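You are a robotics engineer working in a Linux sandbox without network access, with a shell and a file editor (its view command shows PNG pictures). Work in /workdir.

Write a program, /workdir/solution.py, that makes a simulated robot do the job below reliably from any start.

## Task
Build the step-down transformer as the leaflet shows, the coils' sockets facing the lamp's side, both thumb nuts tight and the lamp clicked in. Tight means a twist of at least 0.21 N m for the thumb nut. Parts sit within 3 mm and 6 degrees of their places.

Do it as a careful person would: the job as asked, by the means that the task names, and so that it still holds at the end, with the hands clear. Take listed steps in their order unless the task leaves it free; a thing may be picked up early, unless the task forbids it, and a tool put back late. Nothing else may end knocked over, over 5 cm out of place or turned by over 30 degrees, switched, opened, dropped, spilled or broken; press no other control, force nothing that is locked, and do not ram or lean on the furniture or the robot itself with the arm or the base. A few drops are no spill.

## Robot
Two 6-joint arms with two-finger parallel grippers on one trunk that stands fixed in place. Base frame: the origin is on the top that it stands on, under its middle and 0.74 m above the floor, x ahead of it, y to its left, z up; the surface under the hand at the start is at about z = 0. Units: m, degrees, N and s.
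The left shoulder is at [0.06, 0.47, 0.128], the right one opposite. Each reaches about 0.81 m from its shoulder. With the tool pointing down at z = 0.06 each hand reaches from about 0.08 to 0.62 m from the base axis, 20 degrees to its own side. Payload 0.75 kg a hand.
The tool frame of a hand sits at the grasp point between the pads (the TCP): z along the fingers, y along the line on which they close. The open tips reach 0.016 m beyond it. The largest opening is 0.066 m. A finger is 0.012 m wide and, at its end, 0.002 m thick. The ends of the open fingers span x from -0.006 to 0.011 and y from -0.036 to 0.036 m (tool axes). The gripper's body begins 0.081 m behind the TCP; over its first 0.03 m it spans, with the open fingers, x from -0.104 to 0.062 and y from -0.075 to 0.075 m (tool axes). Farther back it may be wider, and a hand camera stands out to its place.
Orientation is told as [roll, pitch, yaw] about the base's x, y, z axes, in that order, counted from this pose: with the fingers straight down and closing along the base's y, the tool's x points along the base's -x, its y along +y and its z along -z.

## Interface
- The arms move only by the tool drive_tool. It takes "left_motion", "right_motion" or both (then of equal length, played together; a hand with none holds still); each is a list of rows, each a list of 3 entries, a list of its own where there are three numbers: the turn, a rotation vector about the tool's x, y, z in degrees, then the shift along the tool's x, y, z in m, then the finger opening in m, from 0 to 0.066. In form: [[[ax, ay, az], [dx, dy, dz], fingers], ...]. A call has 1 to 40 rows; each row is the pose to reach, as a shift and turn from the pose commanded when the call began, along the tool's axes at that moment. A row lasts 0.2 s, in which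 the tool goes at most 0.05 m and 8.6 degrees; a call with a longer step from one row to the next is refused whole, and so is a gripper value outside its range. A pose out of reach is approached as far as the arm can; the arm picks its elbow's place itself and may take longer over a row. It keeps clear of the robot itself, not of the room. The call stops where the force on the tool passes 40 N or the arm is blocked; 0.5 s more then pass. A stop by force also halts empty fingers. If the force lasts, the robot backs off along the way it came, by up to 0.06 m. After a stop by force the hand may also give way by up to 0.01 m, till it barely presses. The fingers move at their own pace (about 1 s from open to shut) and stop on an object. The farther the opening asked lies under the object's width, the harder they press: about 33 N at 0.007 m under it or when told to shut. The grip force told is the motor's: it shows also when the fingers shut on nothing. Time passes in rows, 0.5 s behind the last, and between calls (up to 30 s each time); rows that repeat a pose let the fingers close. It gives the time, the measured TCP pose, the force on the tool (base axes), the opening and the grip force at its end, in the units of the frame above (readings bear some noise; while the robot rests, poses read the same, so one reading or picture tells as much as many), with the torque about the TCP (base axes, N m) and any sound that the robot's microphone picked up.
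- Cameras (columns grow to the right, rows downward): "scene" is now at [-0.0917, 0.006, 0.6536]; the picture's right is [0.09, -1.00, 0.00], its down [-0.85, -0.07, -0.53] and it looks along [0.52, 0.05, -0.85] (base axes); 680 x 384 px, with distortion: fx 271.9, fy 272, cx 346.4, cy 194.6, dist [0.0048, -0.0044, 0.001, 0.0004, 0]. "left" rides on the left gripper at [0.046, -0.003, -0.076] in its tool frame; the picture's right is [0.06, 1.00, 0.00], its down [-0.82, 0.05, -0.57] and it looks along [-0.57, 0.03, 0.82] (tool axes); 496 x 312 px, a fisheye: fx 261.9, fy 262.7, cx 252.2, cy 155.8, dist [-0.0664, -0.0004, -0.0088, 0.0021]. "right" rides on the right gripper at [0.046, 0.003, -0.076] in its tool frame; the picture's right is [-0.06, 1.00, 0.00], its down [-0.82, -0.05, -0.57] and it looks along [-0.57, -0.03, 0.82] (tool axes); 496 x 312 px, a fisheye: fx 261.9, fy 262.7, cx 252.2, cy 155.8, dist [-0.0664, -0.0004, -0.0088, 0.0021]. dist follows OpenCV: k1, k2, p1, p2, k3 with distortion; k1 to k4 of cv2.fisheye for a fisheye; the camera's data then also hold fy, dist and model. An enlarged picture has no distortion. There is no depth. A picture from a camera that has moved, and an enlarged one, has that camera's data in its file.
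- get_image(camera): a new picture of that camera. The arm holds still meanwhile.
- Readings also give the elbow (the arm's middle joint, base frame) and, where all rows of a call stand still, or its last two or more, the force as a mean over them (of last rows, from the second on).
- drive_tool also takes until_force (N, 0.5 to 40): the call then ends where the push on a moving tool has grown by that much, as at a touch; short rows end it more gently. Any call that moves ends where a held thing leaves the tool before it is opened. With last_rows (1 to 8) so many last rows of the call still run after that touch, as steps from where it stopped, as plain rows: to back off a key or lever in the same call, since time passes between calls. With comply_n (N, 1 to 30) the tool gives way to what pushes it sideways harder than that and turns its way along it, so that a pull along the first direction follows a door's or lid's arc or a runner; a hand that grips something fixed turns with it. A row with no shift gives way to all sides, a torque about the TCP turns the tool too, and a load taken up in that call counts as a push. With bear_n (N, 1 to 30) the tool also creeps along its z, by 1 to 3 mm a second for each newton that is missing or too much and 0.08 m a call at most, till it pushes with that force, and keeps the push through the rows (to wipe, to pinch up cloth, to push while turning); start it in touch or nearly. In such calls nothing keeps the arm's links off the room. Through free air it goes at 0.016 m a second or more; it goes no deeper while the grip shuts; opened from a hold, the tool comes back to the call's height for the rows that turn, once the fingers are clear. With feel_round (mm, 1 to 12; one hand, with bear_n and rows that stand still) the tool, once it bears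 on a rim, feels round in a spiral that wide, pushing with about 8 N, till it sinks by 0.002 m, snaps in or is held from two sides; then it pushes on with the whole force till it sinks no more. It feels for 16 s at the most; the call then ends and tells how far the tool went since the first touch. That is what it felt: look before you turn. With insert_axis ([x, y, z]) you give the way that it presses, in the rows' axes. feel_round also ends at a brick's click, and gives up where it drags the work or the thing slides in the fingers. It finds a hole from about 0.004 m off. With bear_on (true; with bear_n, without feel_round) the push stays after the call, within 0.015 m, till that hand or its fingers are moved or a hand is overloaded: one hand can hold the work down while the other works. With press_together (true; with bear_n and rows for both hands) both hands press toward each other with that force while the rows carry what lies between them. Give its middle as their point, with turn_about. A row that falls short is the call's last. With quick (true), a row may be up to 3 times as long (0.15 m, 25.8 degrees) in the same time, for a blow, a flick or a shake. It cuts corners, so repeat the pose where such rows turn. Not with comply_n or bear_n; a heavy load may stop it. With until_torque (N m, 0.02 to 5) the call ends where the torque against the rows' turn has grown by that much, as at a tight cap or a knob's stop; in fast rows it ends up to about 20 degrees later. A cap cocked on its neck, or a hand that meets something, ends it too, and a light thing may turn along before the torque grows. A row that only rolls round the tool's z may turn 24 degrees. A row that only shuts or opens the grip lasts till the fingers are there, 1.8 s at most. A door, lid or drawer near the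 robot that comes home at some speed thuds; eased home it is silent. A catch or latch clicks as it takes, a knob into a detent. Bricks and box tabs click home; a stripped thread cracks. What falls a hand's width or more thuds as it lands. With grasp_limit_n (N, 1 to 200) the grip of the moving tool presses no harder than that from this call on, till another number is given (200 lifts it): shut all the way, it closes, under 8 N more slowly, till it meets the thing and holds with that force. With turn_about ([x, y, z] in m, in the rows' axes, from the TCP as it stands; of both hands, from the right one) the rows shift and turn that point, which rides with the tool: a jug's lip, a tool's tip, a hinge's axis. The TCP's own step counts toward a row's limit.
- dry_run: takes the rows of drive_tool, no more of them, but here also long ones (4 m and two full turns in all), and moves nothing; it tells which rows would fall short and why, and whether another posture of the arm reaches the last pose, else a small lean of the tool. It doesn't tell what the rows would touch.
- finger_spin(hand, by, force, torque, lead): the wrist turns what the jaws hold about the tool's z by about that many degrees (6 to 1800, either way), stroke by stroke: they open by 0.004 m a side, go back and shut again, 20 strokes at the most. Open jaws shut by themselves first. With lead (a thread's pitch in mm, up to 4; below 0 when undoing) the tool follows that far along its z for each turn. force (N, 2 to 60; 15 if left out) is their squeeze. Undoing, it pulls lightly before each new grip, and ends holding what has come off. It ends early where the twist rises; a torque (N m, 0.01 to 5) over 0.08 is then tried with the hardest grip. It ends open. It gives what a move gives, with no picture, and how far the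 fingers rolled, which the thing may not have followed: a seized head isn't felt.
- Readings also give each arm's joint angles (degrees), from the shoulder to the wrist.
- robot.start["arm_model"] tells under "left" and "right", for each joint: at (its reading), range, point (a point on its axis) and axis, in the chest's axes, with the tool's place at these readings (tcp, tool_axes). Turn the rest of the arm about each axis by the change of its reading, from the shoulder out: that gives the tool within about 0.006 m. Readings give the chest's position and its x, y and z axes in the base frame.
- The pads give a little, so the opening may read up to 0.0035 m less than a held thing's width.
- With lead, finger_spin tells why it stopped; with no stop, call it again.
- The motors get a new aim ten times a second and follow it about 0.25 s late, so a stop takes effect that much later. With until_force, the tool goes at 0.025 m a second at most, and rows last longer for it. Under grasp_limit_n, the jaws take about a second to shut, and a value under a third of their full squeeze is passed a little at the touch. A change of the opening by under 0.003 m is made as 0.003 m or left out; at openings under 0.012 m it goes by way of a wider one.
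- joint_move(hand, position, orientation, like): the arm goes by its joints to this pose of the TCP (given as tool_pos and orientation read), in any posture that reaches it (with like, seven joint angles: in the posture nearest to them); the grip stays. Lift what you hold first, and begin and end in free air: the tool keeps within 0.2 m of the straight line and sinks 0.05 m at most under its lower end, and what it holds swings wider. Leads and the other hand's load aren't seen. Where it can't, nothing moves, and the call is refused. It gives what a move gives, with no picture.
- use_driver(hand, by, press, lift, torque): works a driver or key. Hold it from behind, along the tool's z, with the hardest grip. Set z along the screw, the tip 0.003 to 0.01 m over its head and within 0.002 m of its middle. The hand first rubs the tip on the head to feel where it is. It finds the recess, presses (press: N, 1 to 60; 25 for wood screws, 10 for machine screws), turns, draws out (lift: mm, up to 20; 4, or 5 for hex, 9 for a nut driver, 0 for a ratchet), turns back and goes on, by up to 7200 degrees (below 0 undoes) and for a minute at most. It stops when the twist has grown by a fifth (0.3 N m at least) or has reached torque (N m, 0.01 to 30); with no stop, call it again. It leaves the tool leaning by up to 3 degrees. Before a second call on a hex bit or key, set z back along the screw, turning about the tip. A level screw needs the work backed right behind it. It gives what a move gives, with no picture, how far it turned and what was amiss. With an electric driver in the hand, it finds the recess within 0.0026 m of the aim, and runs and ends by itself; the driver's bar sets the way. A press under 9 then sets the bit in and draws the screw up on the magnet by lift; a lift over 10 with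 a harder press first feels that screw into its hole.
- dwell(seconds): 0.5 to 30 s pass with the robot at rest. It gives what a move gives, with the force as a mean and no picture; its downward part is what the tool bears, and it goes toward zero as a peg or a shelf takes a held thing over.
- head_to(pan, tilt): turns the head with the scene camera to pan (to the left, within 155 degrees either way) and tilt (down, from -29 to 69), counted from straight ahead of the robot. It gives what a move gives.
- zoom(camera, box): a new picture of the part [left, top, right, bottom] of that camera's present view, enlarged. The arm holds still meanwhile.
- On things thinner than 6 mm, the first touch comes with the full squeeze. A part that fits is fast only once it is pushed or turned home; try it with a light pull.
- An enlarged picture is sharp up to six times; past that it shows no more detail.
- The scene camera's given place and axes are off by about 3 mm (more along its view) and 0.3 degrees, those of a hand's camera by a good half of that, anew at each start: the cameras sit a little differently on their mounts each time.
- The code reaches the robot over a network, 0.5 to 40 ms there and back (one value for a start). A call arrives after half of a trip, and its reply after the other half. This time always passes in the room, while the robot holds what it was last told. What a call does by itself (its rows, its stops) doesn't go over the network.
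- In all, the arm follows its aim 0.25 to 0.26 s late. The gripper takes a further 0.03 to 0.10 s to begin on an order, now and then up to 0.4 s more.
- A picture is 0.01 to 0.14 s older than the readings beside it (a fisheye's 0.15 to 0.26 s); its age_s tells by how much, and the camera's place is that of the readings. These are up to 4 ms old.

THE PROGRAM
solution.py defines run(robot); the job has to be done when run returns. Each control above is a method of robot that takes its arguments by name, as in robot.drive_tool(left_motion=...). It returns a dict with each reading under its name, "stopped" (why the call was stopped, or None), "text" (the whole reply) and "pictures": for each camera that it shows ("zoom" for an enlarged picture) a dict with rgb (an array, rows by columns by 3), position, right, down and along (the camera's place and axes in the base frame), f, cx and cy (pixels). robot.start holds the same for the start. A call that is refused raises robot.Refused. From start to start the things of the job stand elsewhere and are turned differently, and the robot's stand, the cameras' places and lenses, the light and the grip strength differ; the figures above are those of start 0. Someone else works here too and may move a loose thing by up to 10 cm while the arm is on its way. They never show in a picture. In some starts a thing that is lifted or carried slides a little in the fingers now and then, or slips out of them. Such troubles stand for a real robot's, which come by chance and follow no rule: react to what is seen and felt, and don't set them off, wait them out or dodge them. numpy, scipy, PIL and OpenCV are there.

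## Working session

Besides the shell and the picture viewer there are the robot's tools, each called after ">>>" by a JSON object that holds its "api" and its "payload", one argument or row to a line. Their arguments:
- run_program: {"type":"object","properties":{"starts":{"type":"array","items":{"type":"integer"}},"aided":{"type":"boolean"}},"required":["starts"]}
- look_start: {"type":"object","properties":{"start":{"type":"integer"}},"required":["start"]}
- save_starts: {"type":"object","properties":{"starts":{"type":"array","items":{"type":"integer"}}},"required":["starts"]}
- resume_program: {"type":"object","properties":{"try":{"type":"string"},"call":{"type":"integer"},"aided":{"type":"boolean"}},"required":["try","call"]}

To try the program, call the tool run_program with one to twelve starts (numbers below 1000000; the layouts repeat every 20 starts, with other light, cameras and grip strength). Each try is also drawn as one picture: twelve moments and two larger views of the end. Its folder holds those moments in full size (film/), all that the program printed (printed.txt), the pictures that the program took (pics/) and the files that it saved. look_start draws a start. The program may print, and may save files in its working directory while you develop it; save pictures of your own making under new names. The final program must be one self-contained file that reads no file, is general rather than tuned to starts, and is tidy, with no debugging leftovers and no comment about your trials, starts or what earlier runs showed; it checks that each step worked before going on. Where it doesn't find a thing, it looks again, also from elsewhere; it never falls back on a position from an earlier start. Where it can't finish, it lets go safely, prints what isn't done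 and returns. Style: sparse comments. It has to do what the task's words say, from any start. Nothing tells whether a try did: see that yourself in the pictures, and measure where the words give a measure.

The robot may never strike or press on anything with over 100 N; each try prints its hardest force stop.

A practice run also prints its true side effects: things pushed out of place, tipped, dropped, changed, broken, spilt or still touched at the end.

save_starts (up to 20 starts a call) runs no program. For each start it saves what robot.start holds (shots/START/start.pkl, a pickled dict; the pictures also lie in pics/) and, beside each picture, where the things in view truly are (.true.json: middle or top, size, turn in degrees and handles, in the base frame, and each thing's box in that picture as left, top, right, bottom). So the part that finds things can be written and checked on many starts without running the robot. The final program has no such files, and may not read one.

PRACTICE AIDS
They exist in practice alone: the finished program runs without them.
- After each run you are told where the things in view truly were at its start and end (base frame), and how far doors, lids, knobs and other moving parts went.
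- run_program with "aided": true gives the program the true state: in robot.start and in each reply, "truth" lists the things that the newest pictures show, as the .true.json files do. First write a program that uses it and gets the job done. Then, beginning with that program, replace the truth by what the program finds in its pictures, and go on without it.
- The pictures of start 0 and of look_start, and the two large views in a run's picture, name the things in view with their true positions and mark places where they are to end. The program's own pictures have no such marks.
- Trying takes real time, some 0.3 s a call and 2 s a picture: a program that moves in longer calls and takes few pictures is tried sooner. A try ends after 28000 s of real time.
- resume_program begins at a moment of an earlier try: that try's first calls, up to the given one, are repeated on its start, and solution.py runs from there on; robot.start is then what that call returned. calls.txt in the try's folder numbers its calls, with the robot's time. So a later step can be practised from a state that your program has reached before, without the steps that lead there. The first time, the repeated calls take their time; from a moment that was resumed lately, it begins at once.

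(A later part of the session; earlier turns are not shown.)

```bash
cd /workdir && wc -l src/* && cat build.py && cat rs.sh lg.sh
```

```text
   233 src/a_geom.py
   188 src/b_shapes.py
   265 src/c_fit.py
    41 src/d_kin.py
   207 src/e_arm.py
    88 src/f_things.py
   385 src/g_eyes.py
   218 src/h_plan.py
   422 src/i_work.py
    83 src/j_main.py
  2130 total
import glob,sys
def build(main,dev=True,out='solution.py'):
    s=''.join(open(f).read() for f in sorted(glob.glob('src/[a-y]_*.py')))
    if not dev: s=''.join(l for l in s.splitlines(True) if not l.rstrip().endswith('#D'))
    for m in main: s+='\n'+open(m).read()
    open(out,'w').write(s)
if __name__=='__main__':
    a=sys.argv[1:]
    if a[:1]==['final']: build([],False)
    else: build(a)
#!/bin/bash
# rs.sh run...: troubles and results
for r in "$@"; do for d in runs/${r}*; do echo "== $d"; grep -E "TROUBLE|heard|STOPPED|REFUSED|Error|searched.*False|CHECKPOINT END" $d/log.txt | cut -c1-${W:-150}; grep RESULT $d/log.txt | awk '{i=index($0,"["); j=index($0,"]"); split(substr($0,i+1,j-i-1),a," "); printf "%s:%s(%s %s %s) ", $3, substr($0,i-5,4), a[1],a[2],a[3]} END{print ""}'; done; done
#!/bin/bash
# lg.sh run [from-regex]: compact log
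sed -n "/${2:-.}/,\$p" runs/$1*/log.txt | cut -c1-${W:-230} | grep -v "^[0-9]* route" | awk '!($2=="held" && $1==last){print} {last=($2=="held")?$1:-1}' | sed 's/\[(array(//; s/   */ /g'
```

```bash
cd /workdir && cat src/i_work.py
```

```text
# ---------------------------------------------------------------- getting about

def travel(world, arm, q, wanted=0.025):
    if np.isnan(q).any():
        raise Trouble(f'the {arm.side} arm does not reach that far')
    arm.follow(route(world, arm, q, arm.read('finger_gap'), wanted), rest=2)


def park(world, arm):
    if np.abs(arm.joints() - PARKED).max() > 5 * DEG:
        travel(world, arm, PARKED)
    if not arm.aim_known:
        arm.slack = np.zeros(6)
        arm.jump(PARKED)
    if arm.gap < 0.03:
        arm.open(0.05)


def lookouts(world, arm, target, distances):
    """Joint poses with ample room from which the hand's camera faces the target."""
    still, found = around(world, arm), []
    for yaw, a, b, distance in itertools.product(range(0, 360, 20), (-20, 0, 20), (-20, 0, 20), distances):
        T = pose(rot(Z * yaw * DEG) @ rot((a * DEG, b * DEG, 0)) @ DOWN)
        eye = T @ arm.mount
        T = shift(*(target - distance * eye[:3, 2] - eye[:3, 3])) @ T
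        q = arm.solve(T)
        if strain(q) < 0.3 and T[2, 3] > 0.12 and min(clearance(arm, q, OPEN, still, None, 0.045)) > 0.04:
            found.append(q)
    return found


def calibrate(world, arm):
    """Looks at the foot from postures as unlike as can be, to learn how the arm's readings are off."""
    options = np.array(lookouts(world, arm, world.foot.middle() - 0.025 * Z, (0.24, 0.29)))
    weights = np.array([2, 1, 1, 1.5, 1.5, 0.6])
    chosen = [options[np.linalg.norm((options - options.mean(0)) * weights, axis=1).argmin()]]
    while len(chosen) < 10:
        chosen.append(options[np.min([np.linalg.norm((options - q) * weights, axis=1) for q in chosen], axis=0).argmax()])
    for q in chosen[:1] + sorted(chosen[1:6], key=lambda q: q[5]) + chosen[6:]:
        if len(arm.sightings) < 6:
            travel(world, arm, q, 0.025 if arm.sightings else 0.04)
            world.sight_foot(arm)
    note('errors', arm.side, arm.errors[:6] / DEG, arm.errors[6:12] / MM, arm.errors[12:] / DEG)  #D
    if len(arm.sightings) < 4:
        raise Trouble(f'the {arm.side} hand\'s camera does not make out the foot')


def hunt(world, thing, place):
    """Looks for a thing round that place with the hands' cameras, till it shows plainly."""
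    for arm in sorted(world.arms, key=lambda a: norm(a.shoulder - place)):
        options = lookouts(world, arm, place * (1, 1, 0), (0.3,)) if thing.score < PLAIN else []
        if options:
            travel(world, arm, min(options, key=lambda q: arm.camera(q)[2, 2]))
            world.search(thing, world.look(arm), arm)
            note('hunted', thing.name, thing.score, thing.T is not None and np.r_[thing.middle() / MM, thing.T[2, :3]], truth(thing.name))  #D
            park(world, arm)


def survey(world, wanted=None):
    """Makes sure of where the loose things are, and looks again for those that have moved."""
    world.check_foot()
    wide = world.look()
    for thing in world.loose():
        if thing.T is not None and (thing is wanted or paint_match(wide, thing.shape, thing.T, wide.hiders) < 0.45):
            if not world.confirm(thing):
                thing.lose()
    lost = [thing for thing in world.loose() if thing.T is None]
    for thing in lost:
        wide.hiders = world.hiders()
        world.search(thing, wide)
        note('searched', thing.name, thing.score, thing.T is not None and np.r_[thing.middle() / MM, thing.T[2, :3]], truth(thing.name))  #D
    if wanted in lost:
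        if wanted.last is not None:
            hunt(world, wanted, wanted.last if wanted.T is None else wanted.middle())
        for x, y in itertools.product((0, -0.17, 0.12), (0, 0.25, -0.25)):
            if wanted.score < 0.55:
                hunt(world, wanted, world.foot.T[:3, 3] + (x, y, 0))
        if wanted.T is None:
            raise Trouble(f'the {wanted.name} is nowhere to be seen')


# ---------------------------------------------------------------- handling

HOVER = 0.004


def pick(world, move):
    arm, part, grasp = move.arm, move.part, move.grasp
    part.T, arm.free_gap = move.start, move.start_gap
    travel(world, arm, arm.solve(part.T @ grasp.T @ shift(z=-grasp.back)))
    arm.open(arm.free_gap)
    T = world.sight_part(arm, part)
    arm.grasp = grasp
    arm.follow(arm.line(T @ grasp.T @ shift(z=-0.005)), 0.012)
    arm.settle(T @ grasp.T, 1.2 * MM, 1.0 * DEG, 3)
    width = arm.shut()
    note('closed', width / MM, arm.read('finger_force'), gap_to(T @ grasp.T, arm.tool()) / U)  #D
    if not -0.005 < width - grasp.width < 0.003:
        raise Trouble(f'the fingers did not get the {part.name}')
    along = offset_of(inv(T @ grasp.T) @ arm.tool()) * (1, 0, 1, 0, 1, 0)
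    arm.part, arm.grip, part.built = part, inv(grasp.T @ twist(along)), False
    arm.follow(arm.line(shift(z=move.rise) @ arm.tool()), 0.008, rest=2)
    world.sight_held(arm, False)


def let_go(arm):
    """Opens the fingers and draws them back."""
    if arm.part and not arm.part.built:
        arm.part.T, arm.part.score = arm.tool() @ arm.grip, 0.0
    arm.open(arm.free_gap)
    back, arm.part, arm.grasp, arm.slack = arm.grasp.back, None, None, np.zeros(6)
    arm.follow(arm.line(arm.tool() @ shift(z=-back)), 0.01, rest=2)


def suits(world, arm, goal, rise, gap):
    """Whether the arm has the reach and the room to lower its part to the goal and let go, as the part sits now."""
    at = goal @ inv(arm.grip)
    Q = arm.solve(np.array([at, shift(z=rise / 2) @ at, shift(z=rise) @ at, at @ shift(z=-arm.grasp.back)]))
    if np.isnan(Q).any():
        return False
    still, width = around(world, arm), arm.grasp.width
    rooms = [clearance(arm, q, g, still, None, 0.005) for q, g in zip(Q, (gap, width, width, gap))]
    note('suits', np.array(rooms).ravel() / MM)  #D
    return all(free > -0.001 and height > -0.003 for free, height in rooms)


def put_down(world, arm, goal, gap):
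    for step in range(2):
        if not suits(world, arm, goal, RISE, gap):
            raise Trouble(f'the {arm.part.name} has shifted too far in the fingers')
        if step == 0:
            travel(world, arm, arm.solve(shift(z=RISE) @ goal @ inv(arm.grip)))
            world.sight_held(arm, False)
    arm.follow(arm.line(shift(z=HOVER) @ goal @ inv(arm.grip)), 0.008)
    arm.settle(shift(z=HOVER) @ goal @ inv(arm.grip), 2 * MM, 1.0 * DEG, 2)
    arm.follow(arm.line(shift(z=-0.002) @ goal @ inv(arm.grip)), 0.004, free=False)
    part, arm.free_gap = arm.part, gap
    let_go(arm)
    part.T = goal


def set_aside(world, arm):
    """Puts the held part on a free place of the table, in the rest that is nearest to how it hangs."""
    part, gap = arm.part, min(OPEN, arm.grasp.width + 0.016)
    T = arm.tool() @ arm.grip
    if T[2, 3] < 0.16:
        arm.follow(arm.line(shift(z=min(part.depth + 0.01, 0.16 - T[2, 3])) @ arm.tool()), 0.006)
    rest = max(part.stances, key=lambda R: R[2, :3] @ T[2, :3])
    level = pose(Rotation.align_vectors([Z], [T[:3, :3] @ rest[2, :3]])[0].as_matrix() @ T[:3, :3])
    goals = [(cost, part.resting(turn(Z, yaw * DEG) @ level, at)) for at, cost in free_spots(world, part)[:70] for yaw in range(0, 360, 30)]
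    goals = [(cost + strain(arm.solve(goal @ inv(arm.grip))), goal) for cost, goal in goals]
    for cost, goal in sorted(goals, key=lambda g: g[0])[:200]:
        if np.isfinite(cost) and room([(part.shape, goal)], world.placed()) > 0.01 and suits(world, arm, goal, RISE, gap):
            return put_down(world, arm, goal, gap)
    raise Trouble(f'there is no place to put the {part.name} down')


def clear_hands(world):
    """Gets both hands empty and out of the way."""
    for arm in world.arms:
        part = arm.part
        if part and arm.read('finger_gap') > 0.5 * arm.grasp.width and not part.built:
            with contextlib.suppress(Trouble):
                set_aside(world, arm)
        if arm.part and arm.read('finger_gap') < 0.5 * arm.grasp.width and not part.built:
            part.lose(arm.tool() @ arm.grip)
            part.fallen, arm.part, arm.grasp = True, None, None
        if arm.grasp:
            let_go(arm)
        park(world, arm)


# ---------------------------------------------------------------- building in

PITCH, THREAD, TIGHT = 1.25 * MM, 7.5 * MM, 0.21


class Fitting:
    """Lowers the held part into its seat on the foot, a little to one side if it does not go in."""

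    pecks = np.array([(0, 0), (0, 0), (0, 0), (1, 0), (-1, 0), (0, 1), (0, -1), (1, 1), (-1, -1), (1, -1), (-1, 1)]) * 1.3 * MM

    def __init__(self, world, move):
        self.world, self.arm, self.part, self.grasp = world, move.arm, move.part, move.grasp
        self.seat, self.gap, self.aside = inv(world.foot.T) @ move.end, move.end_gap, np.zeros(2)

    def goal(self, height=0.0):
        return shift(z=height) @ self.world.foot.T @ self.seat

    def tool_at(self, height):
        return shift(*self.aside) @ self.goal(height) @ inv(self.arm.grip)

    def height(self):
        return (self.arm.tool() @ self.arm.grip - self.goal())[2, 3]

    def check_room(self):
        if not suits(self.world, self.arm, self.goal(), self.part.depth + 0.012, self.gap):
            raise Trouble(f'the {self.part.name} has shifted too far in the fingers')

    def press(self, height, force=0, step=0.002, sideways=np.zeros(3)):
        """Aims that low, and with that much more force. Tells how high the part then is."""
        if force:
            self.arm.bear(self.tool_at(height), self.goal()[:3, 3], sideways - force * Z)
        else:
            self.arm.follow(self.arm.line(self.tool_at(height)), step, free=False)
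        note('press', height / MM, force, sideways, gap_to(self.goal(), self.arm.tool() @ self.arm.grip) / U, self.arm.read('wrist_force'))  #D
        return self.height()

    def enter(self):
        """Goes on down from just above the seat's mouth. Tells whether the part went in."""
        depth = self.part.depth
        if all(self.press(depth - 0.007, force) > depth - 0.0035 for force in (0, 7)):
            return False
        return any(self.press(-0.003, force, 0.004) < 0.002 for force in (0, 7))

    def start(self):
        world, arm, depth = self.world, self.arm, self.part.depth
        self.check_room()
        travel(world, arm, arm.solve(self.tool_at(depth + RISE)))
        world.sight_held(arm, True)
        for self.aside in self.pecks:
            self.check_room()
            arm.follow(arm.line(self.tool_at(depth + 0.014)), 0.008, rest=2)
            world.sight_held(arm, True)
            self.check_room()
            arm.follow(arm.line(self.tool_at(depth + HOVER)), 0.004)
            arm.settle(self.tool_at(depth + HOVER), 0.6 * MM, 0.5 * DEG, 3)
            if self.enter():
                arm.free_gap, self.part.T, self.part.built = self.gap, self.goal(), True
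                return
            arm.follow(arm.line(shift(z=depth + 0.008 - self.height()) @ arm.tool()), 0.006, free=False)
        raise Trouble(f'the {self.part.name} does not go into its place')

    def seen_off(self):
        """The nudge from the seat to where the part is seen; None if it does not show there."""
        score, seen = self.world.sight_seated(self.arm, self.part, self.seat)
        note('RESULT', self.part.name, score, gap_to(self.seat, seen) / U, truth(self.part.name), truth('foot'))  #D
        return gap_to(self.seat, seen) if score > 0.5 else None

    def finish(self):
        """Lets go, and looks whether the part sits right."""
        if self.arm.part:
            let_go(self.arm)
        else:
            travel(self.world, self.arm, self.arm.solve(self.goal() @ self.grasp.T @ shift(z=-self.grasp.back)))
        off = self.seen_off()
        if off is None or norm(off[:3]) > 0.0025 or norm(off[3:]) > 4 * DEG:
            self.part.built = False
            self.part.T = self.world.foot.T @ nudge(self.seat, np.zeros(6) if off is None else off)
            raise Trouble(f'the {self.part.name} does not sit right')


class Laying(Fitting):
    """Lays a part where nothing guides it."""

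    pecks = np.zeros((6, 2))

    def enter(self):
        """Tells whether it came down close enough to the middle of its seat."""
        down = any(self.press(-0.003, force) < 0.002 for force in (0, 7))
        return down and norm((self.arm.tool() @ self.arm.grip - self.goal())[:2, 3]) < 0.0014


class Screwing(Fitting):
    """Starts a nut on its stud, runs it down stroke by stroke, and tightens it."""

    def __init__(self, world, move):
        super().__init__(world, move)
        self.gap, self.left, self.idle = 0.05, THREAD, [0.11]
        q, still = self.arm.solve(self.tool_at(0)), around(world, self.arm)
        rolls = np.arange(-132, 133, 12) * DEG
        free = [clearance(self.arm, np.r_[q[:5], a], self.gap, still, None, 0.005)[0] > 0.001 for a in rolls]
        runs = [[a for a, _ in run] for ok, run in itertools.groupby(zip(rolls, free), key=lambda r: r[1]) if ok]
        rolls = max(runs + [[q[5]]], key=len)
        note('rolls', rolls[0] / DEG, rolls[-1] / DEG)  #D
        if len(rolls) < 6:
            raise Trouble('there is no room to turn the nut')
        self.first, self.last = rolls[0], rolls[-1]
        self.seat = self.seat @ turn(Z, q[5] - self.first)

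    def check_room(self):
        if self.arm.grip[2, 2] > -np.cos(4 * DEG):
            raise Trouble(f'the {self.part.name} is tilted in the fingers')
        super().check_room()

    def enter(self):
        """A nut that has caught the thread lies below the stud's top, and holds the hand down."""
        arm, way = self.arm, min(self.last - self.first, 144 * DEG)
        if self.press(self.part.depth - 0.007) > self.part.depth + 0.0015:
            return False
        arm.roll(way, 12 * DEG)
        before = arm.tool()
        arm.follow(arm.line(shift(z=0.004) @ before), 0.002, free=False)
        rose = (arm.tool() - before)[2, 3]
        note('pulled', rose / MM, self.height() / MM, arm.read('wrist_force'))  #D
        if rose < 0.001 and self.height() < self.part.depth - 0.0008:
            arm.follow(arm.line(shift(z=-0.001) @ before), 0.002, free=False)
            self.left -= PITCH * way / (2 * np.pi)
            return True
        arm.roll(-way, 24 * DEG)
        return False

    def centred(self, above=0.0):
        """The tool's pose on the stud's axis at the beginning of a stroke."""
        T = pose(DOWN, self.goal(max(self.left, 0) + above + self.grasp.T[2, 3])[:3, 3] - self.arm.drift)
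        return T @ turn(Z, self.first - joints_for(self.arm.shoulder + self.arm.errors[6:9], T)[5] + self.arm.errors[5])

    def astray(self):
        return norm((self.centred() - self.arm.tool())[:2, 3])

    def come_down(self):
        if self.world.sight_seated(self.arm, self.part, shift(z=max(self.left, 0)) @ self.seat)[0] < 0.3:
            self.part.lose()
            self.part.built, self.part.fallen, self.arm.part = False, True, None
            raise Trouble(f'the {self.part.name} is not on its stud')
        self.arm.follow(self.arm.line(self.centred(0.022)), 0.008)
        self.arm.follow(self.arm.line(self.centred()), 0.006)

    def regrip(self):
        """Opens, turns back and shuts; from above and with a new look if the hand has left the stud's axis."""
        arm = self.arm
        for attempt in range(3):
            arm.open(self.gap)
            lift = attempt or self.astray() > 0.005
            if lift:
                arm.follow(arm.line(shift(z=0.028) @ arm.tool()), 0.008)
            arm.roll(self.first - arm.joints()[5], 24 * DEG)
            if lift:
                self.come_down()
            arm.settle(self.centred(), 1.2 * MM, 2 * DEG, 3)
            if self.astray() < 0.004 and abs(arm.shut() - self.grasp.width) < 0.003:
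                return
        raise Trouble(f'the {self.part.name} is not between the fingers')

    def tighten(self):
        """Turns in whole strokes while the nut is high, then in short steps, with the twist read after each."""
        arm, twists = self.arm, [0.0]
        while self.left > -3 * PITCH and sum(t > 0.5 * TIGHT for t in twists) < 30:
            if self.last - arm.joints()[5] < 15 * DEG or self.astray() > 0.0035 or arm.gap:
                self.regrip()
            way, free_way = self.last - arm.joints()[5], 2 * np.pi * self.left / PITCH - 60 * DEG
            if free_way > 30 * DEG:
                way, options = min(way, free_way), {'until_torque': 0.15}
            else:
                way, options = min(way, (6 if twists[-1] > 0.08 else 24) * DEG), {}
            if arm.roll(way, min(12 * DEG, way / 2.9), **options):
                self.left, twists = 0.0, [0.1]
                self.regrip()
                continue
            self.left -= PITCH * way / (2 * np.pi)
            twist = arm.read('wrist_torque') @ -arm.tool()[:3, 2]
            self.idle += [twist] * bool(options)
            twists.append(twist - np.median(self.idle))
            note('turn', way / DEG, self.left / MM, twist, twists[-1], self.astray() / MM, truth(self.part.name))  #D
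            if twists[-1] > 1.5 * TIGHT or sum(t > 1.15 * TIGHT for t in twists) > 3:
                return
        raise Trouble(f'the {self.part.name} does not get tight')

    def finish(self):
        arm = self.arm
        if not arm.part:
            travel(self.world, arm, arm.solve(self.centred(0.028)))
            arm.open(self.gap)
            arm.grasp, arm.free_gap = self.grasp, self.gap
            self.come_down()
        self.tighten()
        let_go(arm)
        off = self.seen_off()
        if off is not None and off[2] > 0.0025:
            self.left = off[2]
            raise Trouble(f'the {self.part.name} is not down on the bar')


class Plugging(Fitting):
    """Presses the lamp into its socket till it clicks."""

    def enter(self):
        """Sets the plug lightly on the socket's mouth, and pushes it to each side in turn till it slips in."""
        self.arm.clicked, mouth = False, self.part.depth - 0.002
        self.press(mouth)
        inward = unit((self.tool_at(0) - self.arm.tool())[:3, 3] * (1, 1, 0))
        pushes = [size * rot(Z * a * DEG) @ inward for size, a in ((2, 0), (5, 0), (5, 120), (5, 240))]
        return any(self.press(mouth, 6, sideways=push) < mouth - 0.0017 for push in pushes)

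    def press_on_top(self):
        """Presses on the dome with the fingertips, where the lamp has slid in the grip."""
        world, arm, top = self.world, self.arm, self.goal(0.042)[:3, 3]
        still = around(world, arm, [self.part])
        tools = [pose(rot(Z * yaw * DEG) @ rot(Y * lean * DEG) @ DOWN, top) @ shift(z=-TIP)
                 for lean in (0, -10, 10, -20, 20) for yaw in range(0, 360, 15)]
        tools = [T for T in tools if strain(arm.solve(T)) < 1 and clearance(arm, arm.solve(T), 0.009, still, None, 0.006)[0] > 0.004]
        if not tools:
            raise Trouble('there is no room to press on the lamp')
        travel(world, arm, arm.solve(shift(z=0.03) @ tools[0]))
        arm.open(0.009)
        self.seen_off()
        T = shift(*self.goal(0.042)[:3, 3] - top - arm.drift) @ tools[0]
        arm.follow(arm.line(shift(z=0.008) @ T), 0.006)
        arm.settle(shift(z=0.008) @ T, 1.0 * MM, 1 * DEG, 3)
        arm.follow(arm.line(shift(z=-0.002) @ T), 0.003, free=False)
        for force in range(6, 31, 4):
            if not arm.clicked:
                arm.bear(T, top, -force * Z)
                note('top', force, gap_to(T, arm.tool()) / U, arm.read('wrist_force'))  #D
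        arm.follow(arm.line(shift(z=0.03) @ T), 0.008, rest=2, free=False)

    def finish(self):
        arm = self.arm
        if arm.part:
            for force in range(4, 29, 4):
                if arm.clicked or self.press(0.0, force) < -0.002:
                    break
            arm.follow(arm.line(arm.tool()), free=False)
            let_go(arm)
        if not arm.clicked:
            self.press_on_top()
        off = self.seen_off()
        if not arm.clicked and (off is None or off[2] > 0.0005):
            self.part.built = off is not None
            raise Trouble('the lamp does not click in')
```

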